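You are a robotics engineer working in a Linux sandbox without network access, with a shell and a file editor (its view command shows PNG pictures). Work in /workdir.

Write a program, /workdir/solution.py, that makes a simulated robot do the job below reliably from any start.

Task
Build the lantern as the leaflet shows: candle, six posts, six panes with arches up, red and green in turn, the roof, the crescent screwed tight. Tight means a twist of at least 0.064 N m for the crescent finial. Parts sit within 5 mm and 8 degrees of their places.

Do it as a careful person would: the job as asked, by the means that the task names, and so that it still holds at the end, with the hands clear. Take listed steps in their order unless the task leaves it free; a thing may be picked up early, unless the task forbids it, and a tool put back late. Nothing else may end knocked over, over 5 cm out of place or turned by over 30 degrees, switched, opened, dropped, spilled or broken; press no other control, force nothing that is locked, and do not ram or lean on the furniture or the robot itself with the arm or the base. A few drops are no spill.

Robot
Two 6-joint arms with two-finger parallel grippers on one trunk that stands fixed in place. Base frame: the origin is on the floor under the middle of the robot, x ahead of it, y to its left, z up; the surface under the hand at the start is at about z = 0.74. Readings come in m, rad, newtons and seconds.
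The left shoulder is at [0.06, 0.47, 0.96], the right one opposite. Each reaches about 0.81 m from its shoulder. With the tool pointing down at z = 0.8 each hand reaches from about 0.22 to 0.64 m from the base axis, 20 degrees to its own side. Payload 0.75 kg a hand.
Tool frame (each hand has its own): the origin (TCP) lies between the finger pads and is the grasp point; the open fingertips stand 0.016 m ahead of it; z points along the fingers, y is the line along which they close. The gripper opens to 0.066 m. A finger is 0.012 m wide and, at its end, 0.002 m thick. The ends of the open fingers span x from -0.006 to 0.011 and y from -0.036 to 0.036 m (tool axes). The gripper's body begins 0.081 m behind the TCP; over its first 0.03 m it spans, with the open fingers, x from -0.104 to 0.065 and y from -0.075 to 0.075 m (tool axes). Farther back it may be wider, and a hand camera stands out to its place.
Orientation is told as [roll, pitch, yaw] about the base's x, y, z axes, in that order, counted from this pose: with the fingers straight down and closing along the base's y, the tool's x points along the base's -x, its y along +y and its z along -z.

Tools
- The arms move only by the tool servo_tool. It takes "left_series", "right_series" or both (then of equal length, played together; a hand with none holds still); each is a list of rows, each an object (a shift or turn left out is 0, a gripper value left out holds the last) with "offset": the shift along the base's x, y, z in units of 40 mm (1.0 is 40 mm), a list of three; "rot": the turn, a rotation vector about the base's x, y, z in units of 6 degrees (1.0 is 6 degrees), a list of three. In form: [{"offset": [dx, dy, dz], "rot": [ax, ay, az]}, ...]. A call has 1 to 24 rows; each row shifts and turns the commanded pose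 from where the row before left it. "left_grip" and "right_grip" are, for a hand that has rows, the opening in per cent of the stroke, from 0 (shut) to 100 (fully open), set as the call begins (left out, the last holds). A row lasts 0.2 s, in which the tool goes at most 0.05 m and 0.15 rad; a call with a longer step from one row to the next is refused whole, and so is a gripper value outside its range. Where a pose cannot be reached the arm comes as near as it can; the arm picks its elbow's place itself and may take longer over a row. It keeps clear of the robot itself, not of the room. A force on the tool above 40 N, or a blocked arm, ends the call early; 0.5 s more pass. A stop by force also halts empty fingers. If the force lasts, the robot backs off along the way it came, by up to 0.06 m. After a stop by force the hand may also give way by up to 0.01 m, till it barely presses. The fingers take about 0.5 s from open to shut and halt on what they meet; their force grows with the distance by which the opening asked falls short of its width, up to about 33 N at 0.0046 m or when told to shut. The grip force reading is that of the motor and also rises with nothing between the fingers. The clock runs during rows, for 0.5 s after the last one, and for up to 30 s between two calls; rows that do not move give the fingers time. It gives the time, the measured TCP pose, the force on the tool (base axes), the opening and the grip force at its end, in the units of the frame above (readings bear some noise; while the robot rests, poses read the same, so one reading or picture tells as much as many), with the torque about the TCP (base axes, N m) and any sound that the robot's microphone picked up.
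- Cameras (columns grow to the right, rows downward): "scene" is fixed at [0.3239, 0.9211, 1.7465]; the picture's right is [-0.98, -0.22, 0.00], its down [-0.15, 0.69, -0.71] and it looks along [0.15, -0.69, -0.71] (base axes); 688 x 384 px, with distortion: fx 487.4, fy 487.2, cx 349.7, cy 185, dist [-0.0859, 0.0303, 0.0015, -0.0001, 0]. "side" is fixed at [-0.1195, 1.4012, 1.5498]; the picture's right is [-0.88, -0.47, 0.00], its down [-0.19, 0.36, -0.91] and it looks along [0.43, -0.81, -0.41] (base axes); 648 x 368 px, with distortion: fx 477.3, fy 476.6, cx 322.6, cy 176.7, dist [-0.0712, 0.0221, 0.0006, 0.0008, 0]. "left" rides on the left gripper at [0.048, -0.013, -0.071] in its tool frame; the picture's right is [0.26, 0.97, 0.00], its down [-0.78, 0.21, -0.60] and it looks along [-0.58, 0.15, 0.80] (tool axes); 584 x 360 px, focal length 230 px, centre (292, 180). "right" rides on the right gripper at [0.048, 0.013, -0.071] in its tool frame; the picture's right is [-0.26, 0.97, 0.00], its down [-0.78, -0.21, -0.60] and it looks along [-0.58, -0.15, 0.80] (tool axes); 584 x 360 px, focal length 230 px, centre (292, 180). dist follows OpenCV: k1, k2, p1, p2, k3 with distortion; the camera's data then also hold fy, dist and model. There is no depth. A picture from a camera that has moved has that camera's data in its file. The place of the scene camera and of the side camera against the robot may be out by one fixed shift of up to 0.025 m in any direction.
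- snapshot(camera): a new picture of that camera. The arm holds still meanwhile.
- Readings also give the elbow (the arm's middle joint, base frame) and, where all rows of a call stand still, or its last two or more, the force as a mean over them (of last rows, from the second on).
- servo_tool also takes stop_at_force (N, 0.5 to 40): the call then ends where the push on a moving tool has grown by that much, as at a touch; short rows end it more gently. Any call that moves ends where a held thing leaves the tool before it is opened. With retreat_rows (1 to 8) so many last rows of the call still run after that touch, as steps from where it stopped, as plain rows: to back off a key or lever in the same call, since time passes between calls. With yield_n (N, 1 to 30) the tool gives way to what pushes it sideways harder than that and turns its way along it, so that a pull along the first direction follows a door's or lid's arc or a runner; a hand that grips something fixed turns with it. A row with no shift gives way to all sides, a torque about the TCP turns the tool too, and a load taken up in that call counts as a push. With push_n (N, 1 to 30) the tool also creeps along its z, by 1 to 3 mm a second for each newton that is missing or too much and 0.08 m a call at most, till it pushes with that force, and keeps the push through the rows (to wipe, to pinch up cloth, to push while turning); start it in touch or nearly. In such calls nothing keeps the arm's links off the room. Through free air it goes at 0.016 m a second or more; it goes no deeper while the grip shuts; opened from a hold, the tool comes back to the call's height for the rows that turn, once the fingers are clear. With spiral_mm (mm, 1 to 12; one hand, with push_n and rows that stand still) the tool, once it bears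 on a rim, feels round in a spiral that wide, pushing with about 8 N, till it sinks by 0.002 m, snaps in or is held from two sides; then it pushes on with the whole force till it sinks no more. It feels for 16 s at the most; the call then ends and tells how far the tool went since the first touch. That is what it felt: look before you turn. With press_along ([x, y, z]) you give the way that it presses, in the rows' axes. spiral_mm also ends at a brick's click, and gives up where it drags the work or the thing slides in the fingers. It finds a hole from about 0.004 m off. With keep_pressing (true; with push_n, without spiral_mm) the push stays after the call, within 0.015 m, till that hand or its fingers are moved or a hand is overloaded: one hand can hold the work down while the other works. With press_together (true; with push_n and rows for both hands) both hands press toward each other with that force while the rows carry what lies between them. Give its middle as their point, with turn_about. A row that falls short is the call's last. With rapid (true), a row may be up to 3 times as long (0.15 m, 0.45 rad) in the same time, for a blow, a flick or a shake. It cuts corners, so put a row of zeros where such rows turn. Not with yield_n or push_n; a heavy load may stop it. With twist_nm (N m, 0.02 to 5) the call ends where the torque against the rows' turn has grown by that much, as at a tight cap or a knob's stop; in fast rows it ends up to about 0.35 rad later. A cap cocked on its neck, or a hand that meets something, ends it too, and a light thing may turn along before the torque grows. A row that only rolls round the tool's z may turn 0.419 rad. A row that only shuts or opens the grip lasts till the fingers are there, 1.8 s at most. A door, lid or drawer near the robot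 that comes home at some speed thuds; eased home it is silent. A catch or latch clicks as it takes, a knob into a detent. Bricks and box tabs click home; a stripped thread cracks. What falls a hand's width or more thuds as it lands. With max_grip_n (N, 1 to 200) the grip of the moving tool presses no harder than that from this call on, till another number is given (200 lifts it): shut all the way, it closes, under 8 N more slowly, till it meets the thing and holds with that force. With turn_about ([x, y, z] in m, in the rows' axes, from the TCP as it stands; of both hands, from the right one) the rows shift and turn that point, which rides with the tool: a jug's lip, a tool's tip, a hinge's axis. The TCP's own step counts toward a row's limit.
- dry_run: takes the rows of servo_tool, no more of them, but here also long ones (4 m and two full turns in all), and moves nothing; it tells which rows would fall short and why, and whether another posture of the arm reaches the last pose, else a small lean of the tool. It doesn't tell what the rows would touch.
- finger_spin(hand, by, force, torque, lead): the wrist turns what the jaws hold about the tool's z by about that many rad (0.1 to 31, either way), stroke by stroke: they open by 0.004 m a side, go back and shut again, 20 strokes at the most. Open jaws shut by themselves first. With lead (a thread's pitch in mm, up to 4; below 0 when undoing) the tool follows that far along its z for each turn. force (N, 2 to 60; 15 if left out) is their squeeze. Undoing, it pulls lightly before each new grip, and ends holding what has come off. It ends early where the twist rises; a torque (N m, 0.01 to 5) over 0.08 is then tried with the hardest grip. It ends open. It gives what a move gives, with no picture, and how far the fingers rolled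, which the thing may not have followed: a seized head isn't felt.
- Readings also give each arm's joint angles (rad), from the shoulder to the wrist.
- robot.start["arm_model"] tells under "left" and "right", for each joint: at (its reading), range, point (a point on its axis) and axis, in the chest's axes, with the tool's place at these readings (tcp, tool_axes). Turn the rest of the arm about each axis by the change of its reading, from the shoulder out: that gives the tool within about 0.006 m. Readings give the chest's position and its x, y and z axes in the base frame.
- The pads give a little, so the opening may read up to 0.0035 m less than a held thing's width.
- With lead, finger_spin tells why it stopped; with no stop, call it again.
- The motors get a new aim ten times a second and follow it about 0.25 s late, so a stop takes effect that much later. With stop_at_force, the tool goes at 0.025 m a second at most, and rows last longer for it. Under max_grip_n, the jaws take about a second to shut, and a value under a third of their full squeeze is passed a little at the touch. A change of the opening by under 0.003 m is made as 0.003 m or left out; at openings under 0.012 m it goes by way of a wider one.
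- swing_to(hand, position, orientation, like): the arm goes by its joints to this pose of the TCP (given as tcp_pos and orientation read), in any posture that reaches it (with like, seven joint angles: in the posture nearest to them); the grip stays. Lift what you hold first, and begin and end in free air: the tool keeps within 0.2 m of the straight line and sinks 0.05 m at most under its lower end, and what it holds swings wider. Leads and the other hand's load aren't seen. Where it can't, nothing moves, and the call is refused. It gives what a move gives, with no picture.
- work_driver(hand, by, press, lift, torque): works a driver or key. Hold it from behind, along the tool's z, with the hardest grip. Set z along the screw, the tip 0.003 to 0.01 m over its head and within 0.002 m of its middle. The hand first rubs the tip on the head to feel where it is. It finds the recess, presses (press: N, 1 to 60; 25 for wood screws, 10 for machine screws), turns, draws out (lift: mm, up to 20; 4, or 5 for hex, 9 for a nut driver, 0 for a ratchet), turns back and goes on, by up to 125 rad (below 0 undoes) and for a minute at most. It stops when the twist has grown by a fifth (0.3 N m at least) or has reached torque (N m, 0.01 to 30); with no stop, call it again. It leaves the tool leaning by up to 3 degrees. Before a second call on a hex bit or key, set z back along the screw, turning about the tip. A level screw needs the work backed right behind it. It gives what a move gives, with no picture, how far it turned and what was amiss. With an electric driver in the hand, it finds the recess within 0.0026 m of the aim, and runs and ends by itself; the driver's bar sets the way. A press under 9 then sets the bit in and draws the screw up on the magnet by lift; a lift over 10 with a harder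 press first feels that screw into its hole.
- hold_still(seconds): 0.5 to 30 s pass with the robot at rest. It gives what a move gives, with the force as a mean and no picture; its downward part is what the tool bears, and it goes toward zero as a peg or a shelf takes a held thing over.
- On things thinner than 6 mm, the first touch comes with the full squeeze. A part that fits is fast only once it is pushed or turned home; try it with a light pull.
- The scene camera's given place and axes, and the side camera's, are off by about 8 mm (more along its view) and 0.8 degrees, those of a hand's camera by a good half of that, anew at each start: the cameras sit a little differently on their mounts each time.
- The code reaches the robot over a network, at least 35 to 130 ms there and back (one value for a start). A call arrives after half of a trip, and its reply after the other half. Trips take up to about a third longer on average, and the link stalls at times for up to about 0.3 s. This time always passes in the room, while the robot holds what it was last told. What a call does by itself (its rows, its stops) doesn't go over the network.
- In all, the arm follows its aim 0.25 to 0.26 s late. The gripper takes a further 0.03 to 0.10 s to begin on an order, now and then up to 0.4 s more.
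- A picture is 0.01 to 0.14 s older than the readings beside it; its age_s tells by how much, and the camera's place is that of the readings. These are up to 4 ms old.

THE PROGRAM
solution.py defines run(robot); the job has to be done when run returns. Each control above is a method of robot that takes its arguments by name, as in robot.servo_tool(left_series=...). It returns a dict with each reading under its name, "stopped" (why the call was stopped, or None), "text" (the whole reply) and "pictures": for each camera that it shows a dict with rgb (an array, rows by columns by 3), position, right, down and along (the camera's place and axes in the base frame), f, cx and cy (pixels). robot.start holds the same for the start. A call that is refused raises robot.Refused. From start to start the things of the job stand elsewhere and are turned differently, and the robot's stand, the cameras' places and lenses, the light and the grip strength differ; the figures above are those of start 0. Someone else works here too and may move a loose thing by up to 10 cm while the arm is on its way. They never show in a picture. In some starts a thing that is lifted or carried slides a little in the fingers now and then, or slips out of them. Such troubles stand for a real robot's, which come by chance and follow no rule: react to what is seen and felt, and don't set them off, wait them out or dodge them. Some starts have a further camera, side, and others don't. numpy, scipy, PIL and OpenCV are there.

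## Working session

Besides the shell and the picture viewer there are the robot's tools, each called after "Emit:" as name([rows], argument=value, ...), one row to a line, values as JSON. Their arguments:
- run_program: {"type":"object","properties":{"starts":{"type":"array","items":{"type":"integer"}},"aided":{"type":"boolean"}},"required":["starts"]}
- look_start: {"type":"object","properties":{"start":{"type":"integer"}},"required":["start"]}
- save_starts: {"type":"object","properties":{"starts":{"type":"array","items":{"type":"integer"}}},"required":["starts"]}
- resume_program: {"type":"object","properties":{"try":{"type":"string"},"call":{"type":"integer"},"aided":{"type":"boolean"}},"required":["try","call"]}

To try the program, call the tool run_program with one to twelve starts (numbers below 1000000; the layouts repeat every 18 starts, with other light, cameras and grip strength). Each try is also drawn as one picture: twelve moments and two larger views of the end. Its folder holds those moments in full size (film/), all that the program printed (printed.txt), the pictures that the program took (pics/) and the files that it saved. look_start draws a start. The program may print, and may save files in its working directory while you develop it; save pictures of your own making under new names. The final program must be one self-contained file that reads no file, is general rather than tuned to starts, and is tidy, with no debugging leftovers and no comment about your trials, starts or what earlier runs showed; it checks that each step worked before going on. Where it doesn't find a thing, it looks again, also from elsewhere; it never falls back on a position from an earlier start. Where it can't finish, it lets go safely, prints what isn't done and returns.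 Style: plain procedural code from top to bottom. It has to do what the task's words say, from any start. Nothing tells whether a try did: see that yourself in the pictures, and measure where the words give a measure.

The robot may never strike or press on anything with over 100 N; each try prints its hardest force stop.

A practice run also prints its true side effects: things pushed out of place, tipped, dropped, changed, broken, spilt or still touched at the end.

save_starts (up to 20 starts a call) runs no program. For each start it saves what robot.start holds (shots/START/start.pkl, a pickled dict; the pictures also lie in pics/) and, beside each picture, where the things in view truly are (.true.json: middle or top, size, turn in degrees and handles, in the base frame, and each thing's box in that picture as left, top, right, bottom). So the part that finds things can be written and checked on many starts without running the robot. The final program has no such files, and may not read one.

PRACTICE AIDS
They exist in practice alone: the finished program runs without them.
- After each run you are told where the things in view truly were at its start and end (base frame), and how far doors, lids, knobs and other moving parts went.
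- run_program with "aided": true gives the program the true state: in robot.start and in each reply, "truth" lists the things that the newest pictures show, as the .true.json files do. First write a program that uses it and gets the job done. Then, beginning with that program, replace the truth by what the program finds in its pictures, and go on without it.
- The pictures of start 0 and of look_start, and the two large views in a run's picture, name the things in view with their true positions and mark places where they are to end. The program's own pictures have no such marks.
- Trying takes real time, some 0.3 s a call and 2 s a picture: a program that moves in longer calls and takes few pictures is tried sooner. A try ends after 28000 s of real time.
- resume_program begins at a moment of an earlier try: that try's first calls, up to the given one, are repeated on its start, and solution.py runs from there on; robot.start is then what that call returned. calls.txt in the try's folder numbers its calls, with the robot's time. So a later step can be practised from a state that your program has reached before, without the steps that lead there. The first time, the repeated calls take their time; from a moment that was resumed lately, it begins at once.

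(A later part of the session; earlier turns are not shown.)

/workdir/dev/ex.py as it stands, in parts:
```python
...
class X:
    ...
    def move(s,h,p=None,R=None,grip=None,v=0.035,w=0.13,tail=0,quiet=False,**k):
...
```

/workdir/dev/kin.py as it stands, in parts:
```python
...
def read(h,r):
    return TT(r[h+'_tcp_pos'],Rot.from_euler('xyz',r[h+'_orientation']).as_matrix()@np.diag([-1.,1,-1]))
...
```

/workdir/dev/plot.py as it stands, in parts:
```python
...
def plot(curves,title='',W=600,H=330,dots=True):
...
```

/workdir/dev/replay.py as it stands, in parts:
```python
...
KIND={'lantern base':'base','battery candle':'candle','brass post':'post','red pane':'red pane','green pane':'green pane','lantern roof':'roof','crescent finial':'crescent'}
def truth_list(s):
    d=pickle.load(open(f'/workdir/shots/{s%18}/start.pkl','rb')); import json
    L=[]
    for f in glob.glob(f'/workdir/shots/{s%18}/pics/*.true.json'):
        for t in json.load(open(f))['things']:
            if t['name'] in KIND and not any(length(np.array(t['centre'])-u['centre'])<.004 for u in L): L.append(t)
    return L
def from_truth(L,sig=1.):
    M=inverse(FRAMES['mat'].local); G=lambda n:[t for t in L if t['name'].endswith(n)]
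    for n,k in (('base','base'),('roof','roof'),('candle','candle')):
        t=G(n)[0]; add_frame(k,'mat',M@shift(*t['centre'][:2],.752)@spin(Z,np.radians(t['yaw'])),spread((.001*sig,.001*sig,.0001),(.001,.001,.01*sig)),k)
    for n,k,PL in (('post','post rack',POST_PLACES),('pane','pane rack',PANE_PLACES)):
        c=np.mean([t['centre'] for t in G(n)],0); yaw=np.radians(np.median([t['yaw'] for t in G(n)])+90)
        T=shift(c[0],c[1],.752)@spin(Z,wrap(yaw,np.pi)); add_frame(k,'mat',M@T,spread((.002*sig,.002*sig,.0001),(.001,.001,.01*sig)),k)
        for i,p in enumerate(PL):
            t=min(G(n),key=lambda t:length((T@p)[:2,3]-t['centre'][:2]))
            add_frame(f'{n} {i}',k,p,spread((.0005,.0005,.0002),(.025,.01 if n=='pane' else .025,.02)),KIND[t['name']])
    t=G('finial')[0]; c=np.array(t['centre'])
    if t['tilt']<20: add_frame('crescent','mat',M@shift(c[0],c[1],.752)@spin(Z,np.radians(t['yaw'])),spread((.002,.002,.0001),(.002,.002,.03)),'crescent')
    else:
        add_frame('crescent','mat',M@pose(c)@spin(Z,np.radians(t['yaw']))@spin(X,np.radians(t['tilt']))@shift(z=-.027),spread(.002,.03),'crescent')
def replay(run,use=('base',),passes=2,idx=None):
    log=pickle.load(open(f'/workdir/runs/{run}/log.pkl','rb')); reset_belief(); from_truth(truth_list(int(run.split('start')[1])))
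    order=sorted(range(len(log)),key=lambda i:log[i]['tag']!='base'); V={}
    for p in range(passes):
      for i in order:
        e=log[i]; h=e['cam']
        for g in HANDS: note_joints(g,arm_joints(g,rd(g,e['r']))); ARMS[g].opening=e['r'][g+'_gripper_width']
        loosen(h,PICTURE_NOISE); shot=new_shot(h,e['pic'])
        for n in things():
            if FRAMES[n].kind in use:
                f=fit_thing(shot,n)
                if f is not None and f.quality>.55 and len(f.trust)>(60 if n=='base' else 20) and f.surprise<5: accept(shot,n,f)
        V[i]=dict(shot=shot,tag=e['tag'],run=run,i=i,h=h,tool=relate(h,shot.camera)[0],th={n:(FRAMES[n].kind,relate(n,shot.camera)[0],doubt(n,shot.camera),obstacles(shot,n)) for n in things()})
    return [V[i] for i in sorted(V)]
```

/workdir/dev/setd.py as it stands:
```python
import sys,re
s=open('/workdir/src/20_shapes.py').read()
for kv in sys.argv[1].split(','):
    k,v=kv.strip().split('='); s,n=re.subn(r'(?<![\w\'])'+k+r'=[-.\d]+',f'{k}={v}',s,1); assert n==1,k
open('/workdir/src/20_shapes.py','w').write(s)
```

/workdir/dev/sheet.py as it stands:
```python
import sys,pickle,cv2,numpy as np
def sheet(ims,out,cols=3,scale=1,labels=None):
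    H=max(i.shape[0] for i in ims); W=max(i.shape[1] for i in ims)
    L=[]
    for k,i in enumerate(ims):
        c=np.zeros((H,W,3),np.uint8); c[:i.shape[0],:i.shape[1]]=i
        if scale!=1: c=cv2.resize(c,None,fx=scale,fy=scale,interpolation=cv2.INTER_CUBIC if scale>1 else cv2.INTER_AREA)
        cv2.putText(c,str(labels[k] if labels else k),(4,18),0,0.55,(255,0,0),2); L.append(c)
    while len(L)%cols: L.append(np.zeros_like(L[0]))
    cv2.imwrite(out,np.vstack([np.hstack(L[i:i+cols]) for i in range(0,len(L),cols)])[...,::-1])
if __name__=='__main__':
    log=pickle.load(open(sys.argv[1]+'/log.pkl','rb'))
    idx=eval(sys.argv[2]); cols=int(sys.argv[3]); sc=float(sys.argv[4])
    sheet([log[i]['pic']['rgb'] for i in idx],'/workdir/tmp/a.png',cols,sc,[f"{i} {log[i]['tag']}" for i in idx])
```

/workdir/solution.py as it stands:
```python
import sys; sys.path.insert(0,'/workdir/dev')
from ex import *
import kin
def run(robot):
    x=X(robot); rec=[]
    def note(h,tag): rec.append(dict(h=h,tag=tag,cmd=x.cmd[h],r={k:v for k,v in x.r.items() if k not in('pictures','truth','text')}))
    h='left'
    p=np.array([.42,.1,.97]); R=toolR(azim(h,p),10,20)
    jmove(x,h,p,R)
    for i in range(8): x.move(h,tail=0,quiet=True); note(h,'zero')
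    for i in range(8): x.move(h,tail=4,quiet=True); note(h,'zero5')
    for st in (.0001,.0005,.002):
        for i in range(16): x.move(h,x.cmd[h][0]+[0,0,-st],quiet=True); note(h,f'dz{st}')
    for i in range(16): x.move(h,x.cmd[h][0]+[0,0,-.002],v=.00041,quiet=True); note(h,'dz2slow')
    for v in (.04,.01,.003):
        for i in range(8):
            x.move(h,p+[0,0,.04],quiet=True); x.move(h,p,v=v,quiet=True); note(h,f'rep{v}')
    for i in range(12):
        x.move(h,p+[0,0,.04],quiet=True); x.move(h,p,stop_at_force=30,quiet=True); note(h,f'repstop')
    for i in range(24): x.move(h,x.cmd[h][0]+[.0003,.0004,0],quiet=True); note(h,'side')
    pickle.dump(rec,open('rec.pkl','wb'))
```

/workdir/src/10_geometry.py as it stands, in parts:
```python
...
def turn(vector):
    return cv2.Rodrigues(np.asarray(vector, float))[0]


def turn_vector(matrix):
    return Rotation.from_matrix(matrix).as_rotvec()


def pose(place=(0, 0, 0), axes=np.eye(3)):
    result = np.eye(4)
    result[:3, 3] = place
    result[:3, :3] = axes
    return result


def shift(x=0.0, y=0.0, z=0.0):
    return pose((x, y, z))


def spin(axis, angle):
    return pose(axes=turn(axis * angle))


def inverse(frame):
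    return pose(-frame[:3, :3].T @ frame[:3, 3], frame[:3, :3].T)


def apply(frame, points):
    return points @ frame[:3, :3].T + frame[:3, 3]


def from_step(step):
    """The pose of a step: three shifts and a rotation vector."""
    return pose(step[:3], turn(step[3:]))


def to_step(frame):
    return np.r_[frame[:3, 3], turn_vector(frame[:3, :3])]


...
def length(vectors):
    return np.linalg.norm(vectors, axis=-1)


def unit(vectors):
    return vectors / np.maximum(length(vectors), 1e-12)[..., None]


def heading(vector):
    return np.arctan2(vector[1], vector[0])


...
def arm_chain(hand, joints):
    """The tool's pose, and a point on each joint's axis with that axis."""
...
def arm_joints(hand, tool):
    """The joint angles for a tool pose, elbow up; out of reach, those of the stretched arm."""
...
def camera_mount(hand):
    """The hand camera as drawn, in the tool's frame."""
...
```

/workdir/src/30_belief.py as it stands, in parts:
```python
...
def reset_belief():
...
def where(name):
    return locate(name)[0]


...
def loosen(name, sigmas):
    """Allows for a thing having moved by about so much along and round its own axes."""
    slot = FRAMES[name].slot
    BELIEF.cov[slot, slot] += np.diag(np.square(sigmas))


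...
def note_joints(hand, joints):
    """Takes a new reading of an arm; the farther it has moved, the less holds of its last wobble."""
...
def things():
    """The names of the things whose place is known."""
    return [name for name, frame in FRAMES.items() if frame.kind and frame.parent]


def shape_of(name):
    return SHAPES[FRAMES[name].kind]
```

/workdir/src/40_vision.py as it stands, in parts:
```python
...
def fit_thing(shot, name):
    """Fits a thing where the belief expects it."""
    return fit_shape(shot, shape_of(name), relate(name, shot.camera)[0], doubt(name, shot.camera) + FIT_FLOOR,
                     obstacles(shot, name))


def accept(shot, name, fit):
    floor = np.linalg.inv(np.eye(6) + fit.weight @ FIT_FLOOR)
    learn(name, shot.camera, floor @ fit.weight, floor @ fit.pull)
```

View /workdir/tmp/a.png

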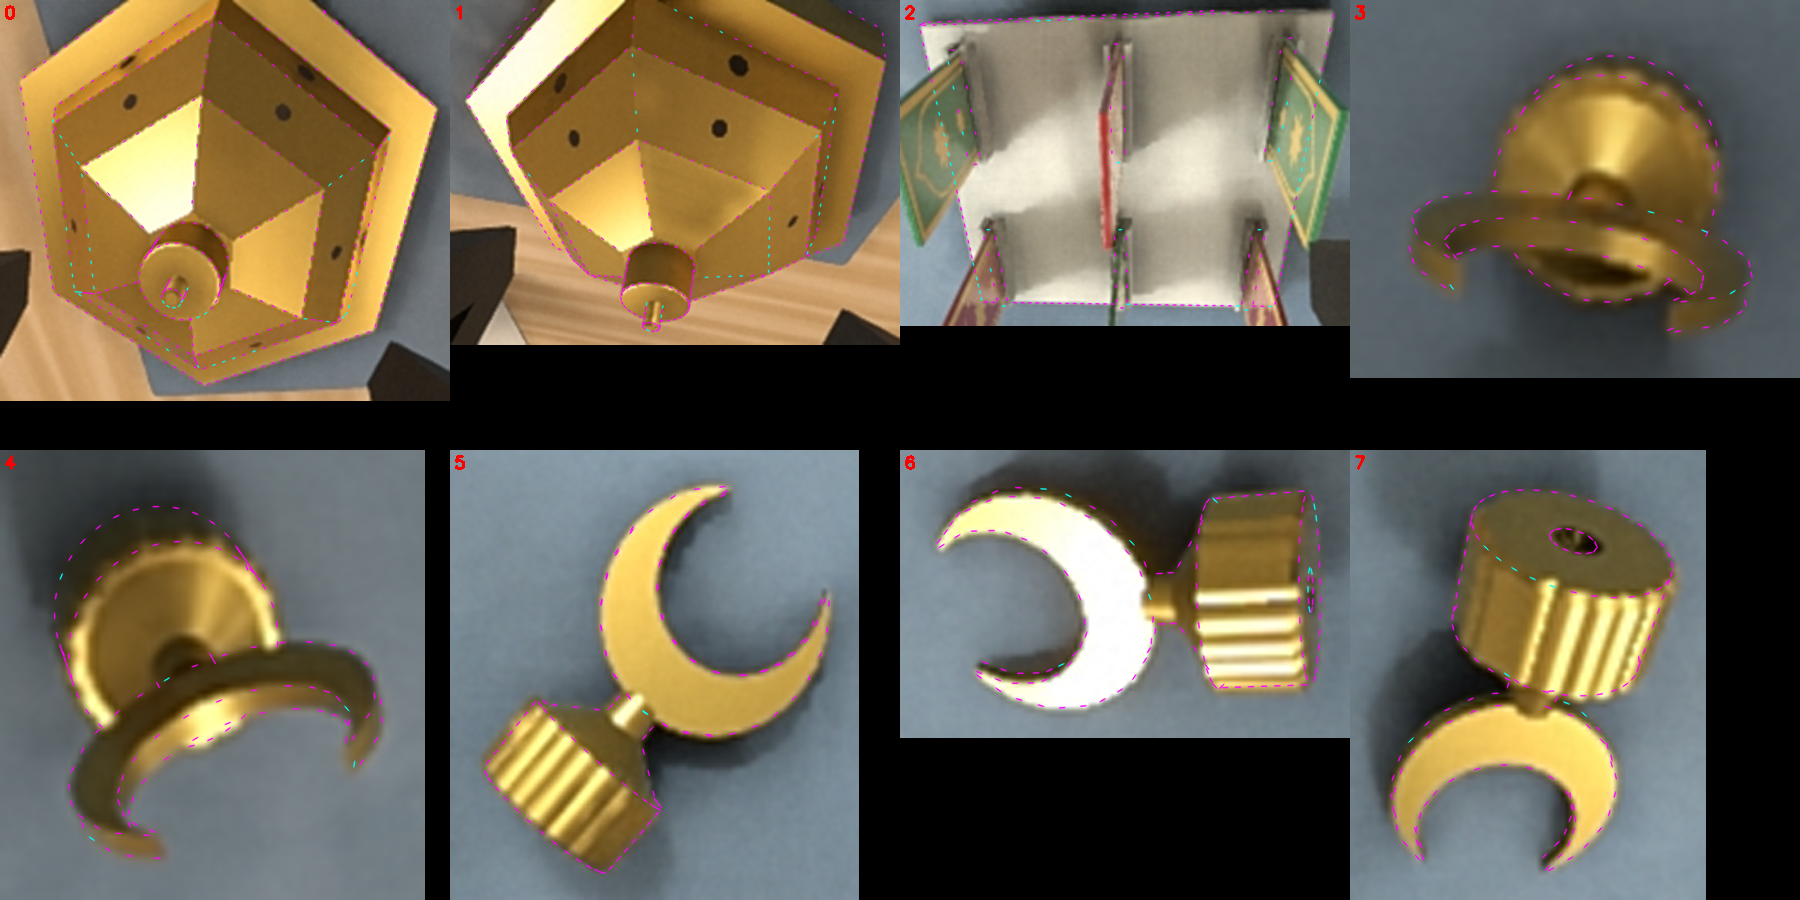

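```bash
cd /workdir; sed -i 's/,s,1)/,s,count=1)/' dev/setd.py; python3 dev/setd.py "H0=0.0164, R1=0.070, R2=0.064, H2=0.0323, R3=0.046, H3=0.0485, R4=0.016, H4=0.0605, kx=.0947, kl=.025, kw=.004, kz=.024, pb=.0037, n0=.0128, n1=.013, n5=.0117, n3=.019, n4=.0034, mr=.0171, mz=.0393, mi=.0127, mo=.0058, mx=0, mt=.0015, nh=.003"
cat > src/50_motion.py <<'E'
# ---------------------------------------------------------------- moving the arms

LINK = SimpleNamespace()
FULL_OPENING = 0.066
ROW_SHIFT, ROW_TURN = 0.04, np.radians(6)  # the units of a row
PLAY = np.array([0.003, 0.017, 0.007, 0.004, 0.004, 0.004])  # how far a joint's command leads it, for friction
SAG = np.array([0, -0.018, 0, 0, 0, 0])  # and for the arm's weight


def take_readings(reply):
    LINK.reply = reply
    for hand, arm in ARMS.items():
        axes = Rotation.from_euler("xyz", reply[hand + "_orientation"]).as_matrix() @ np.diag([-1.0, 1, -1])
        note_joints(hand, arm_joints(hand, pose(reply[hand + "_tcp_pos"], axes)))
        arm.opening = reply[hand + "_gripper_width"]


def connect(robot):
    LINK.robot = robot
    reset_belief()
    take_readings(robot.start)
    for hand, arm in ARMS.items():
        arm.lead = np.array([SAG - PLAY, SAG + PLAY])
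        arm.command = arm_chain(hand, arm.joints + SAG)[0]


def joints_for(hand, tool):
    """The readings at which the tool truly has this pose."""
    frame = FRAMES[hand]
    return arm_joints(hand, inverse(FRAMES[frame.parent].local) @ tool @ inverse(frame.local)) - ARMS[hand].offsets


def tool_at(hand, joints):
    frame = FRAMES[hand]
    return FRAMES[frame.parent].local @ arm_chain(hand, joints + ARMS[hand].offsets)[0] @ frame.local


def rows_to(hand, command):
    """The rows that take a hand's commanded pose to a new one."""
    before, ARMS[hand].command = ARMS[hand].command, command
    offset, rotation = command[:3, 3] - before[:3, 3], turn_vector(command[:3, :3] @ before[:3, :3].T)
    count = 1 + int(max(length(offset) / 0.049, length(rotation) / 0.148))
    return count * [{"offset": (offset / count / ROW_SHIFT).tolist(), "rot": (rotation / count / ROW_TURN).tolist()}]


def servo(hand, rows, opening=None, **options):
    """Plays rows; returns why the arm stopped early, or None."""
    if opening is not None:
        options[hand + "_grip"] = 100 * opening / FULL_OPENING
    for first in range(0, len(rows), 24):
        take_readings(LINK.robot.servo_tool(**{hand + "_series": rows[first:first + 24]}, **options))
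        if LINK.reply["stopped"]:
            arm = ARMS[hand]
            arm.command = arm_chain(hand, arm.joints + arm.lead.mean(0))[0]
            return LINK.reply["stopped"]
    return None


def follow(hand, path, free=True, **options):
    """Goes through joint readings, one to a row, with each joint's command leading it by its friction.

    In free air, how far the joints end behind their commands is kept for the next move.
    """
    arm = ARMS[hand]
    start, reached, way, rows = arm.joints, arm.joints, np.zeros(6), []
    for joints in path:
        moves = np.abs(joints - reached) > 0.0005
        way, reached = np.where(moves, np.sign(joints - reached), way), np.where(moves, joints, reached)
        aim = reached + np.where(way == 0, arm.lead.mean(0), np.where(way > 0, arm.lead[1], arm.lead[0]))
        rows += rows_to(hand, arm_chain(hand, aim)[0])
    stopped = servo(hand, rows + [{}], **options)
    if free and not stopped:
        behind = reached - arm.joints
        far = np.abs(arm.joints - start).max() > 0.05
        arm.lead += behind * np.array([(way < 0) | (way > 0) & far, (way > 0) | (way < 0) & far])
    return stopped


def straight_path(hand, start, goal, speed):
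    """Joint readings, a row apart, on the straight line between two tool poses."""
    step = to_step(inverse(start) @ goal)
    count = 1 + int(max(length(step[:3]) / (0.2 * speed), length(step[3:]) / min(0.13, 1.5 * speed)))
    return [joints_for(hand, start @ from_step(step * part)) for part in np.arange(1, count + 1) / count]


def joint_path(hand, start, goal, speed):
    """Joint readings, a row apart, with all joints turning evenly."""
    parts = np.linspace(0, 1, 9)
    tools = [arm_chain(hand, start + part * (goal - start))[0] for part in parts]
    steps = np.array([to_step(inverse(before) @ after) for before, after in zip(tools, tools[1:])])
    rows = np.r_[0, np.cumsum(np.maximum(length(steps[:, :3]) / (0.2 * speed), length(steps[:, 3:]) / 0.135))]
    count = 1 + int(rows[-1])
    return [start + part * (goal - start) for part in np.interp(np.arange(1, count + 1) / count * rows[-1], rows, parts)]


def move_straight(hand, goal, speed=0.06, **options):
    return follow(hand, straight_path(hand, where(hand), goal, speed), **options)


def set_grip(hand, opening, **options):
    return servo(hand, [{}], opening, **options)


def take_shot(hand):
    loosen(hand, PICTURE_NOISE)
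    return new_shot(hand, LINK.robot.snapshot(camera=hand + " camera"[:0])["pictures"][hand])


E
sed -i 's/hand + " camera"\[:0\]/hand/' src/50_motion.py
cat > dev/hooks.py <<'E'
# ======== development hooks
import pickle as _pk, time as _tm, json as _js, glob as _gl, os as _os, traceback as _tb
np.set_printoptions(precision=2,suppress=True,linewidth=200)
_LOG=open('log.txt','a'); _N=[0]; _CALL=[0]; _T0=_tm.time()
def log(*a): print(f"[{LINK.reply['time_s']:6.1f} c{_CALL[0]}]",*a,file=_LOG,flush=True)
def _state(): return dict(FRAMES=FRAMES,ARMS=ARMS,cov=BELIEF.cov,JOB=globals().get('JOB'))
def _restore(s):
    FRAMES.clear(); FRAMES.update(s['FRAMES']); ARMS.clear(); ARMS.update(s['ARMS']); BELIEF.cov=s['cov']
    if s.get('JOB') is not None: JOB.__dict__.update(s['JOB'].__dict__)
_new_shot=new_shot
def new_shot(hand,picture):
    s=_new_shot(hand,picture); _N[0]+=1; s.n=_N[0]; _os.makedirs('s',exist_ok=True)
    st=_state(); st['cov']=st['cov'].astype(np.float64)
    _pk.dump(dict(hand=hand,pic={k:v for k,v in picture.items() if k!='rgb'},png=cv2.imencode('.png',picture['rgb'])[1],state=st,t=LINK.reply['time_s'],call=_CALL[0]),open(f's/{s.n}.pkl','wb'))
    return s
class _Rb:
    def __init__(s,rb): s._rb=rb; s.start=rb.start; s.Refused=rb.Refused; s.truth=rb.start.get('truth')
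    def __getattr__(s,k):
        f=getattr(s._rb,k)
        def g(**a):
            r=f(**a); _CALL[0]+=1
            if r.get('truth'): s.truth=r['truth']
            if r.get('stopped'): log('STOPPED',k,r['stopped'])
            snd=[l for l in str(r.get('text')).split('\n') if 'sound' in l.lower() or 'heard' in l.lower()]
            if snd: log('SOUND',snd)
            return r
        return g
def mm(v): return (np.asarray(v)*1e3).round(2)
def checkpoint(tag): _pk.dump(dict(_state(),call=_CALL[0],n=_N[0]),open(f'cp_{tag}.pkl','wb')); log('CHECKPOINT',tag,'call',_CALL[0])
def resume(robot,path):
    LINK.robot=_Rb(robot); reset_belief(); s=_pk.load(open(path,'rb')); _restore(s); _CALL[0]=s['call']; take_readings(robot.start)
def start_no(): return int(_os.getcwd().split('start')[-1].split('_')[0])
KIND={'lantern base':'base','battery candle':'candle','brass post':'post','red pane':'red pane','green pane':'green pane','lantern roof':'roof','crescent finial':'crescent'}
E
python3 - <<'E'
s=open('/workdir/dev/replay.py').read()
a=s.index('def truth_list'); b=s.index('def replay')
t=s[a:b].replace("    d=pickle.load(open(f'/workdir/shots/{s%18}/start.pkl','rb')); import json\n","").replace('glob.glob','_gl.glob').replace('json.load','_js.load').replace("@spin(X,np.radians(t['tilt']))@shift(z=-.027)","@spin(X,np.radians(t['tilt']))@shift(z=-.0285)")
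open('/workdir/dev/hooks.py','a').write(t)
E
cat > dev/build.py <<'E'
import sys,glob
s=''.join(open(f).read() for f in sorted(glob.glob('/workdir/src/[0-9]*.py'))).rstrip()+'\n'
for f in sys.argv[1:]: s+='\n\n'+open('/workdir/dev/'+f+'.py').read()
compile(s,'solution.py','exec'); open('/workdir/solution.py','w').write(s)
E
cat > dev/exh.py <<'E'
def tool_axes(az,tilt,roll=0): return turn(Z*az)@turn(-Y*tilt)@np.diag([-1.,1,-1])@turn(Z*roll)
def az_of(h,p): return heading(np.asarray(p)-SHOULDER[h])
def goto(h,T,speed=.2,**k): return follow(h,joint_path(h,ARMS[h].joints,joints_for(h,T),speed),**k)
def view_at(h,p,dist,tilt,roll=0,daz=0,ang=.3):
    R=tool_axes(az_of(h,p)+daz,tilt,roll); d=R@unit(np.array([-np.sin(ang),.06*SIDE[h],np.cos(ang)]))
    return pose(np.asarray(p)-dist*d-R@camera_mount(h)[:3,3],R)
def look(h,names=None,q=.55):
    shot=take_shot(h); out={}
    for n in names or sorted(things(),key=lambda n:-shape_of(n).radius):
        f=fit_thing(shot,n)
        if f is None: continue
        ok=f.quality>q and f.surprise<6 and len(f.trust)>20
        if ok: accept(shot,n,f)
        out[n]=f"{'' if ok else 'X'}{f.quality:.2f}/{len(f.trust)}/{f.surprise:.1f}"
    log('shot',shot.n,h,' '.join(f'{k}:{v}' for k,v in out.items())); return shot
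def calib(h):
    c=where('base')[:3,3]; 
    for d,t,r in ((.28,.4,0),(.22,.7,0),(.22,.5,1.3),(.26,.3,2.6),(.2,.6,-1.3)):
        goto(h,view_at(h,c,d,t+.1*(h=='right'),r*SIDE[h])); look(h,['base']); 
    log(h,mm(ARMS[h].offsets))
def park(h): goto(h,pose((.3,.36*SIDE[h],1.03),tool_axes(-.4*SIDE[h],.2)))
def err(h,T): W=where(h); return np.r_[mm(W[:3,3]-T[:3,3]),mm(turn_vector(W[:3,:3]@T[:3,:3].T))]
E
cat > dev/e1.py <<'E'
def run(robot):
    connect(_Rb(robot)); from_truth(truth_list(start_no())); rng=np.random.default_rng(1)
    park('right'); calib('left'); park('left'); calib('right'); park('right')
    for h in HANDS:
        p=np.array([.42,.1*SIDE[h],.98]); goto(h,pose(p,tool_axes(az_of(h,p),.3,np.pi*.9)))
        for o in (0,.006,.012,.025,.04,.055,.066): set_grip(h,o); servo(h,[{}]*2); log('open',h,o,ARMS[h].opening,take_shot(h).n)
        for k in range(6):
            p=np.array([rng.uniform(.33,.45),rng.uniform(.03,.15)*SIDE[h],.945]); T=pose(p,tool_axes(az_of(h,p),rng.uniform(0,.4),rng.uniform(-1,1)))
            goto(h,shift(z=.05)@T); log('goto',err(h,shift(z=.05)@T))
            for z in (.02,.008,.003):
                G=shift(z=z)@T; move_straight(h,G); log('  down',z,err(h,G))
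            T=shift(*rng.normal(size=2)*.001,0)@T; move_straight(h,T); log('  corr',err(h,T))
            move_straight(h,T); log('  again',err(h,T))
            take_readings(LINK.robot.hold_still(seconds=2)); log('  hold',err(h,T))
            G=shift(z=-.02)@T; move_straight(h,G,.04); log('  ins',err(h,G),mm(ARMS[h].lead.mean(0)),mm(np.diff(ARMS[h].lead,axis=0)[0]/2))
        park(h)
    L=pose((.36,.02,.97),tool_axes(-.9,.6)); goto('left',L); set_grip('left',.02)
    for roll in (0,1.57,3.0,-1.57):
        goto('left',L@spin(Z,roll)); goto('right',view_at('right',apply(L,np.array([0,0,-.06])),.26,1.25)); log('other',roll,take_shot('right').n)
E
python3 dev/build.py hooks exh e1
```

```text
(no output)
```

Emit:
run_program(starts=[3])

```text
start 3: the program ran to its end; ended at 268 s after 183 calls; force stops 0; side effects: none; picture: runs/007_start3/film.png
truly, at the start (base frame, m): lantern base middle [0.483, -0.008, 0.768], turned -91.0 degrees; battery candle middle [0.309, 0.048, 0.785], turned 37.0 degrees; brass post middle [0.312, 0.284, 0.817], turned -91.0 degrees; red pane middle [0.339, -0.203, 0.816], turned -91.0 degrees; brass post middle [0.311, 0.224, 0.817], turned -91.0 degrees; green pane middle [0.414, -0.204, 0.816], turned -91.0 degrees; brass post middle [0.31, 0.164, 0.817], turned -91.0 degrees; red pane middle [0.489, -0.205, 0.816], turned -91.0 degrees; brass post middle [0.372, 0.284, 0.817], turned -91.0 degrees; green pane middle [0.338, -0.288, 0.816], turned -91.0 degrees; brass post middle [0.371, 0.224, 0.817], turned -91.0 degrees; red pane middle [0.413, -0.289, 0.816], turned -91.0 degrees; brass post middle [0.37, 0.164, 0.817], turned -91.0 degrees; green pane middle [0.488, -0.29, 0.816], turned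 -91.0 degrees; lantern roof middle [0.544, 0.173, 0.796], turned -180.0 degrees; crescent finial middle [0.412, -0.135, 0.761], turned 14.0 degrees
truly, at the end (base frame, m): lantern base middle [0.483, -0.008, 0.768], turned -91.0 degrees; battery candle middle [0.309, 0.048, 0.785], turned 37.0 degrees; brass post middle [0.312, 0.284, 0.817], turned -91.0 degrees; red pane middle [0.339, -0.203, 0.816], turned -91.0 degrees; brass post middle [0.311, 0.224, 0.817], turned -91.0 degrees; green pane middle [0.414, -0.204, 0.816], turned -91.0 degrees; brass post middle [0.31, 0.164, 0.817], turned -91.0 degrees; red pane middle [0.489, -0.205, 0.816], turned -91.0 degrees; brass post middle [0.372, 0.284, 0.817], turned -91.0 degrees; green pane middle [0.338, -0.288, 0.816], turned -91.0 degrees; brass post middle [0.371, 0.224, 0.817], turned -91.0 degrees; red pane middle [0.413, -0.289, 0.816], turned -91.0 degrees; brass post middle [0.37, 0.164, 0.817], turned -91.0 degrees; green pane middle [0.488, -0.29, 0.816], turned -91.0 degrees; lantern roof middle [0.544, 0.173, 0.796], turned -180.0 degrees; crescent finial middle [0.412, -0.135, 0.761], turned 14.0 degrees
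```

```bash
cd /workdir; grep -v open runs/007_start3/log.txt | cut -c1-150 | sed -n '1,52p;61,84p'; grep -E "open|other" runs/007_start3/log.txt | cut -c14- | tr '\n' ';'
```

```text
[   4.0 c3] shot 1 left base:0.71/650/1.5
[   5.6 c5] shot 2 left base:0.70/614/1.5
[   8.6 c7] shot 3 left base:0.71/591/1.7
[  11.6 c9] shot 4 left base:0.69/632/1.7
[  19.2 c12] shot 5 left base:0.70/558/2.0
[  19.2 c12] left [ 2.06  2.76 -7.79 -4.56 18.   10.17]
[  24.8 c15] shot 6 right base:0.82/639/1.0
[  27.4 c17] shot 7 right base:0.76/605/1.3
[  30.9 c19] shot 8 right base:0.79/563/2.0
[  33.9 c21] shot 9 right base:0.78/599/1.3
[  41.4 c24] shot 10 right base:0.80/525/1.9
[  41.4 c24] right [  7.89  -5.1    2.88   2.01 -23.8   25.26]
[  72.3 c49] goto [ -1.15  -0.26  -1.05 -12.52  14.33   0.84]
[  73.7 c50]   down 0.02 [-0.69  0.54  0.3   1.45  0.86  2.98]
[  74.9 c51]   down 0.008 [-0.33 -0.    1.27 -1.85 -1.84 -1.73]
[  75.9 c52]   down 0.003 [-0.3   0.08 -0.52  5.81  4.43 -1.97]
[  76.9 c53]   corr [ 0.12  0.01 -1.65 -2.86 -1.75 -1.6 ]
[  77.9 c54]   again [ 0.5   0.32  0.56  0.1  -2.03 -3.63]
[  80.5 c55]   hold [ 0.4  -0.37  1.36  0.11 -2.03 -3.64]
[  81.9 c56]   ins [ 1.59  0.65  1.82 -4.54  0.34  9.52] [ -7.48 -21.48   3.07  11.33  -9.43  -3.12] [ 3.06 16.4   5.53  2.8   3.28  4.62]
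[  85.5 c57] goto [ -2.9   -0.8   -1.71   2.28 -10.66   0.33]
[  86.9 c58]   down 0.02 [ 1.62  0.17 -0.22 -0.66 -5.93 -7.69]
[  87.9 c59]   down 0.008 [ 0.06 -1.77  0.59  1.94  4.46  3.96]
[  88.9 c60]   down 0.003 [-0.49  0.2  -3.02  7.33  2.22  4.82]
[  89.9 c61]   corr [ 0.49  1.42 -3.82  1.8   4.52 -3.9 ]
[  90.9 c62]   again [ 0.17  0.14  0.89  1.82  4.51 -3.97]
[  93.5 c63]   hold [ 0.46 -0.56  2.29 -1.29  5.07 -4.41]
[  94.9 c64]   ins [-0.22  0.06  1.84 -4.61  1.39  4.42] [ -1.76 -17.46 -13.07   3.07   5.11  -0.27] [ 2.06 17.79  5.51 -0.41  2.2   4.49]
[  97.1 c65] goto [ 0.46 -0.16  1.68 -4.25 -1.49 -6.53]
[  98.5 c66]   down 0.02 [-0.29  0.9   0.45  2.08  3.61  8.06]
[  99.7 c67]   down 0.008 [-0.21 -0.64 -1.08  2.17 -0.6  -7.36]
[ 100.7 c68]   down 0.003 [-0.59 -0.16  0.31 -0.6  -0.76 -3.56]
[ 101.7 c69]   corr [-0.02 -0.07  1.   -1.18 -2.93 -1.37]
[ 102.7 c70]   again [-0.12  0.22 -0.89  1.44  1.44 -1.53]
[ 105.3 c71]   hold [ 0.28  0.02 -0.69  1.43  1.44 -1.53]
[ 106.7 c72]   ins [ 0.08 -0.25  1.16 -1.82 -2.35  1.76] [ -2.22 -12.37 -10.93   6.61   1.26  -3.29] [ 1.96 17.89  5.12 -0.66  0.91  3.24]
[ 108.3 c73] goto [ 1.21 -3.03 -3.65  5.   -2.03 -4.59]
[ 109.7 c74]   down 0.02 [-1.35  0.74  0.21  3.   -2.16  4.32]
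[ 110.9 c75]   down 0.008 [ 1.18  1.68  1.19  0.19 -2.94 -5.19]
[ 111.9 c76]   down 0.003 [1.2  1.46 0.19 2.19 2.78 1.59]
[ 112.9 c77]   corr [ 0.03 -0.57 -0.03 -6.93  1.86  3.41]
[ 113.9 c78]   again [-0.17 -0.67 -0.43 -4.4   0.57 -0.76]
[ 116.5 c79]   hold [-0.07 -0.78 -0.53 -5.29  1.05 -3.06]
[ 117.9 c80]   ins [ 0.23 -0.03  0.73  0.79 -2.19 -0.79] [  0.39 -19.8   -7.35  -1.65   4.63  -0.95] [ 2.84 20.29  4.45  3.91  2.98 -0.75]
[ 119.5 c81] goto [-1.8   0.15 -0.95 -1.05  8.6  -0.28]
[ 121.1 c82]   down 0.02 [1.56 0.05 0.11 1.79 0.49 1.22]
[ 122.3 c83]   down 0.008 [ 0.04 -0.79  0.48 -1.11 -2.87  1.02]
[ 123.3 c84]   down 0.003 [-0.93  0.58 -1.52 -0.52 -0.97  4.13]
[ 124.3 c85]   corr [-0.24  0.56 -0.62 -0.01  0.97  4.12]
[ 125.3 c86]   again [ 0.17  0.15 -1.52 -0.67 -0.91 -4.9 ]
[ 127.9 c87]   hold [ 0.47  0.15 -1.73 -0.95 -1.87 -4.89]
[ 129.3 c88]   ins [ 0.47  1.4  -0.96  2.87 -3.01 -4.78] [ -0.1  -20.44 -17.27  -0.8    9.47  -6.56] [ 2.22 22.35  3.53  5.65  0.9   0.81]
[ 170.2 c120] goto [-0.27  2.05  0.29  0.58 -0.18 -3.56]
[ 171.6 c121]   down 0.02 [ 0.31 -0.2  -1.91 -0.46 -1.04  7.22]
[ 172.6 c122]   down 0.008 [-0.37 -0.69  1.77 -3.47  1.8   2.18]
[ 173.6 c123]   down 0.003 [ 0.43  0.52  0.33  6.15 -4.87 -5.88]
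[ 174.6 c124]   corr [-0.03 -0.5  -0.52 -0.63  1.36 -1.9 ]
[ 175.6 c125]   again [-0.13 -0.6  -0.53 -2.1   1.52  3.1 ]
[ 178.2 c126]   hold [-0.13 -0.5  -0.02 -1.53  0.7   3.1 ]
[ 179.6 c127]   ins [-0.09 -1.17  0.8  -0.11 -3.19  3.97] [ -0.18 -24.11  -3.55  -2.28   1.95   5.49] [ 3.69 19.24  6.33  4.28  3.15  0.81]
[ 181.0 c128] goto [-0.46 -0.08  0.85  1.84  4.75 -9.15]
[ 182.4 c129]   down 0.02 [ 0.89 -0.71 -0.84 -7.59 -4.49  6.29]
[ 183.4 c130]   down 0.008 [ 0.04  0.47  0.49  5.06  5.38 -1.92]
[ 184.4 c131]   down 0.003 [-0.26  0.47 -0.19  8.16  1.34 -2.13]
[ 185.4 c132]   corr [ 0.49  0.22 -0.31 -3.33 -4.13  0.72]
[ 186.4 c133]   again [-0.02  0.42  0.2  -1.17 -4.71  0.89]
[ 189.0 c134]   hold [-0.31  0.01  0.39 -2.68 -3.39  0.9 ]
[ 190.4 c135]   ins [-0.03 -1.37 -0.7  -0.22 -0.61  1.47] [  1.71 -23.36  -7.     0.34   4.38   3.75] [ 3.55 18.92  5.74  3.16  0.96  3.45]
[ 192.3 c136] goto [ 0.09  2.54  0.2  -1.19  4.88 -1.21]
[ 193.7 c137]   down 0.02 [-0.7  -2.05 -0.88  1.97 -0.65 -0.61]
[ 194.7 c138]   down 0.008 [-1.42  0.89  0.63  0.88 -2.24 -3.05]
[ 195.7 c139]   down 0.003 [-0.77  0.5  -1.71 -4.86  8.21  0.14]
[ 196.7 c140]   corr [-0.11  1.7   0.54  1.38  2.39 -0.  ]
[ 197.7 c141]   again [-0.19 -0.   -0.97  0.39  2.53 -2.01]
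[ 200.2 c142]   hold [-0.18 -0.41 -0.67  0.38  2.52 -2.02]
[ 201.7 c143]   ins [ 0.65 -0.96  0.55 -2.69 -4.97  1.04] [ -2.1  -27.49  -2.71   3.65  -1.26  -4.43] [ 2.57 19.85 10.34  2.18  6.28  0.39]
open left 0 0.0 11;open left 0.006 0.0061 12;open left 0.012 0.0119 13;open left 0.025 0.0249 14;open left 0.04 0.04 15;open left 0.055 0.0551 16;open left 0.066 0.0661 17; open right 0 0.0 18; open right 0.006 0.0061 19; open right 0.012 0.0119 20; open right 0.025 0.0249 21; open right 0.04 0.04 22; open right 0.055 0.0551 23; open right 0.066 0.0661 24; other 0 25; other 1.57 26; other 3.0 27; other -1.57 28;
```

```bash
cd /workdir; cat > dev/e2.py <<'E'
def run(robot):
    connect(_Rb(robot)); h='left'; park('right'); R=[]; rng=np.random.default_rng(start_no())
    p=np.array([.42,.1,.9+.05]); T=pose(p,tool_axes(az_of(h,p),.1,.3)); q0=joints_for(h,T); goto(h,T)
    def cmd(q,tag,n=1,tail=1):
        qa=arm_joints(h,ARMS[h].command); rows=[]
        for k in range(1,n+1): rows+=rows_to(h,arm_chain(h,qa+(q-qa)*k/n)[0])
        servo(h,rows+[{}]*tail); R.append((tag,q.copy(),ARMS[h].joints.copy(),LINK.reply['time_s']))
    q=q0+SAG; st=np.array([1,2.5,1.5,1,1,1])*1e-3
    for s,n in ((1,22),(-1,28),(1,24)):
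        for k in range(n): q=q+s*st; cmd(q,'ramp')
        for k in range(5): cmd(q,'hold',tail=4)
    for n in (1,4):
      for amp in (2,4,10):
        for k in range(4):
          for s in (-1,1): cmd(q0+SAG+s*amp*PLAY*np.array([1,.7,1,1,1,1]),f'rev{n}',n); cmd(arm_joints(h,ARMS[h].command),'after',tail=0)
    _pk.dump(R,open('rec.pkl','wb'))
E
python3 dev/build.py hooks exh e2; cat dev/plot.py
```

```text
import cv2,numpy as np
COL=[(200,0,0),(0,150,0),(0,0,220),(200,120,0),(160,0,160),(0,150,150),(0,0,0)]
def plot(curves,title='',W=600,H=330,dots=True):
    im=np.full((H,W,3),255,np.uint8); X=np.concatenate([np.ravel(c[0]) for c in curves]); Y=np.concatenate([np.ravel(c[1]) for c in curves])
    x0,x1,y0,y1=X.min(),X.max()+1e-9,Y.min(),Y.max()+1e-9
    f=lambda x,y:(int(45+(x-x0)/(x1-x0)*(W-55)),int(H-22-(y-y0)/(y1-y0)*(H-45)))
    def ticks(a,b):
        s=10**np.floor(np.log10((b-a)/3)); s*=[1,2,5][int((b-a)/s>8)+int((b-a)/s>16)]; return np.arange(np.ceil(a/s),b/s)*s
    for t in ticks(x0,x1): cv2.line(im,f(t,y0),f(t,y1),(220,)*3); cv2.putText(im,'%g'%t,(f(t,y0)[0]-8,H-6),0,.38,0)
    for t in ticks(y0,y1): cv2.line(im,f(x0,t),f(x1,t),(220,)*3); cv2.putText(im,'%g'%t,(2,f(x0,t)[1]+4),0,.38,0)
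    for k,c in enumerate(curves):
        P=[f(a,b) for a,b in zip(c[0],c[1])]
        if len(c)<3: cv2.polylines(im,[np.array(P)],0,COL[k%7],1,cv2.LINE_AA)
        if dots:
            for p in P: cv2.circle(im,p,2,COL[k%7],-1)
    cv2.putText(im,title,(60,14),0,.45,0); return im
```

Emit:
run_program(starts=[3])

```text
start 3: the program ran to its end; ended at 211 s after 187 calls; force stops 0; side effects: none; picture: runs/008_start3/film.png
truly, at the start (base frame, m): lantern base middle [0.483, -0.008, 0.768], turned -91.0 degrees; battery candle middle [0.309, 0.048, 0.785], turned 37.0 degrees; brass post middle [0.312, 0.284, 0.817], turned -91.0 degrees; red pane middle [0.339, -0.203, 0.816], turned -91.0 degrees; brass post middle [0.311, 0.224, 0.817], turned -91.0 degrees; green pane middle [0.414, -0.204, 0.816], turned -91.0 degrees; brass post middle [0.31, 0.164, 0.817], turned -91.0 degrees; red pane middle [0.489, -0.205, 0.816], turned -91.0 degrees; brass post middle [0.372, 0.284, 0.817], turned -91.0 degrees; green pane middle [0.338, -0.288, 0.816], turned -91.0 degrees; brass post middle [0.371, 0.224, 0.817], turned -91.0 degrees; red pane middle [0.413, -0.289, 0.816], turned -91.0 degrees; brass post middle [0.37, 0.164, 0.817], turned -91.0 degrees; green pane middle [0.488, -0.29, 0.816], turned -91.0 degrees; lantern roof middle [0.544, 0.173, 0.796], turned -180.0 degrees; crescent finial middle [0.412, -0.135, 0.761], turned 14.0 degrees
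truly, at the end (base frame, m): lantern base middle [0.483, -0.008, 0.768], turned -91.0 degrees; battery candle middle [0.309, 0.048, 0.785], turned 37.0 degrees; brass post middle [0.312, 0.284, 0.817], turned -91.0 degrees; red pane middle [0.339, -0.203, 0.816], turned -91.0 degrees; brass post middle [0.311, 0.224, 0.817], turned -91.0 degrees; green pane middle [0.414, -0.204, 0.816], turned -91.0 degrees; brass post middle [0.31, 0.164, 0.817], turned -91.0 degrees; red pane middle [0.489, -0.205, 0.816], turned -91.0 degrees; brass post middle [0.372, 0.284, 0.817], turned -91.0 degrees; green pane middle [0.338, -0.288, 0.816], turned -91.0 degrees; brass post middle [0.371, 0.224, 0.817], turned -91.0 degrees; red pane middle [0.413, -0.289, 0.816], turned -91.0 degrees; brass post middle [0.37, 0.164, 0.817], turned -91.0 degrees; green pane middle [0.488, -0.29, 0.816], turned -91.0 degrees; lantern roof middle [0.544, 0.173, 0.796], turned -180.0 degrees; crescent finial middle [0.412, -0.135, 0.761], turned 14.0 degrees
```

```bash
cd /workdir; cat > dev/t13.py <<'E'
from lib import *; from plot import plot
R=pickle.load(open('/workdir/runs/008_start3/rec.pkl','rb')); C=np.array([r[1] for r in R])*1e3; Q=np.array([r[2] for r in R])*1e3; n=89
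ims=[plot([(np.arange(n),C[:n,j]-C[0,j]),(np.arange(n),Q[:n,j]-C[0,j])],f'joint {j} cmd(red) read(green)') for j in range(6)]
ims+=[plot([(np.arange(n,len(R)),C[n:,j]-Q[n:,j])],f'joint {j} lag, reversals') for j in range(6)]
sheet(ims,'/workdir/tmp/a.png',3)
E
python3 dev/t13.py
```

```text
(no output)
```

View /workdir/tmp/a.png

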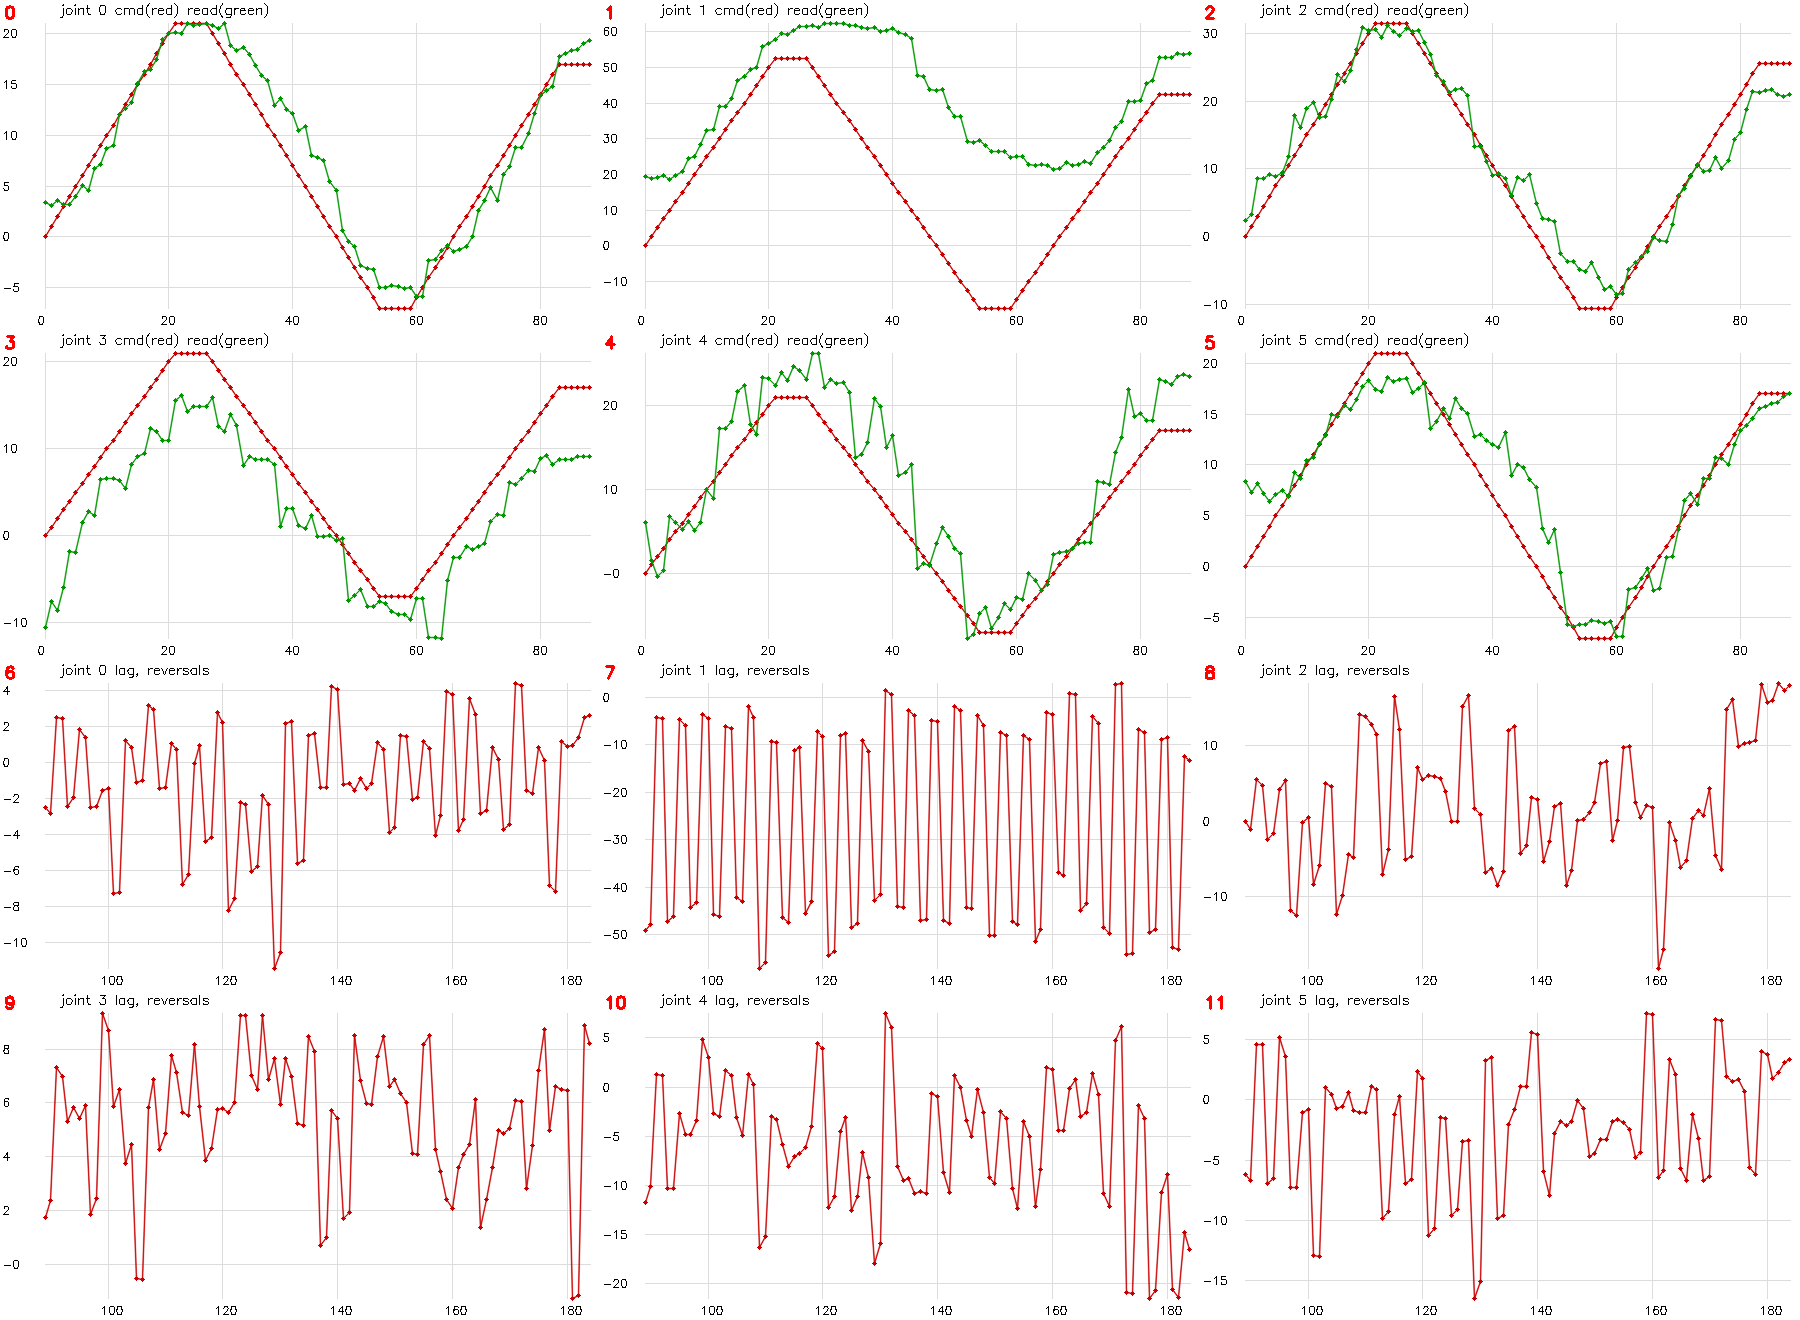

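```bash
cd /workdir; cat > dev/e2.py <<'E'
def run(robot):
    connect(_Rb(robot)); h='left'; park('right'); R=[]; s=start_no()
    p=np.array([.42,.1,1.0]); T=pose(p,tool_axes(az_of(h,p),.1,.3)); az=az_of(h,p); tan=np.array([-np.sin(az),np.cos(az),0])
    def step(d,r,n,tag):
        C=ARMS[h].command; ARMS[h].command=pose(C[:3,3]+d,turn(r)@C[:3,:3])
        servo(h,[{'offset':list(d/n/.04),'rot':list(r/n/ROW_TURN)}]*n+[{}]); 
        rr=LINK.reply; R.append((tag,ARMS[h].command.copy(),arm_chain(h,ARMS[h].joints)[0],np.array(rr['left_joint angles']),rr['time_s']))
    axis={3:-Z,4:tan,5:None}[s]
    for size,n,m in ((.0003,1,20),(.001,1,20),(.003,1,16),(.003,4,16),(.008,1,10),(.008,4,10)):
        if axis is None:
            goto(h,T)
            for k in range(m): step(0*Z,Z*size*5,n,(size,n))
        else:
            goto(h,shift(*(-.04*axis))@T); step(.025*axis,0*Z,2,'pre')
            for k in range(m): step(size*axis,0*Z,n,(size,n))
    _pk.dump(R,open('rec.pkl','wb'))
E
python3 dev/build.py hooks exh e2
cat > dev/t13.py <<'E'
from lib import *; from plot import plot
ims=[]
for s in (3,4,5):
    R=[r for r in pickle.load(open(f'/workdir/runs/009_start{s}/rec.pkl','rb')) if r[0]!='pre']
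    az=heading(R[0][1][:3,3]-SHOULDER['left']); A=turn(Z*az)
    E=np.array([np.r_[(r[2][:3,3]-r[1][:3,3])@A,turn_vector(r[2][:3,:3]@r[1][:3,:3].T)@A] for r in R])*1e3; x=np.arange(len(E)); tags=[r[0] for r in R]
    ims+=[plot([(x,E[:,j]-E[:,j].mean()) for j in k],f'{s} {t}: radial red, tangential green, z blue',900,300) for k,t in (((0,1,2),'mm'),((3,4,5),'mrad'))]
    for t in dict.fromkeys(tags):
        e=E[[u==t for u in tags]]; print(s,t,'diff sd',np.diff(e,axis=0).std(0).round(2),'sd',e.std(0).round(2))
sheet(ims,'/workdir/tmp/a.png',2)
E
```

```text
(no output)
```

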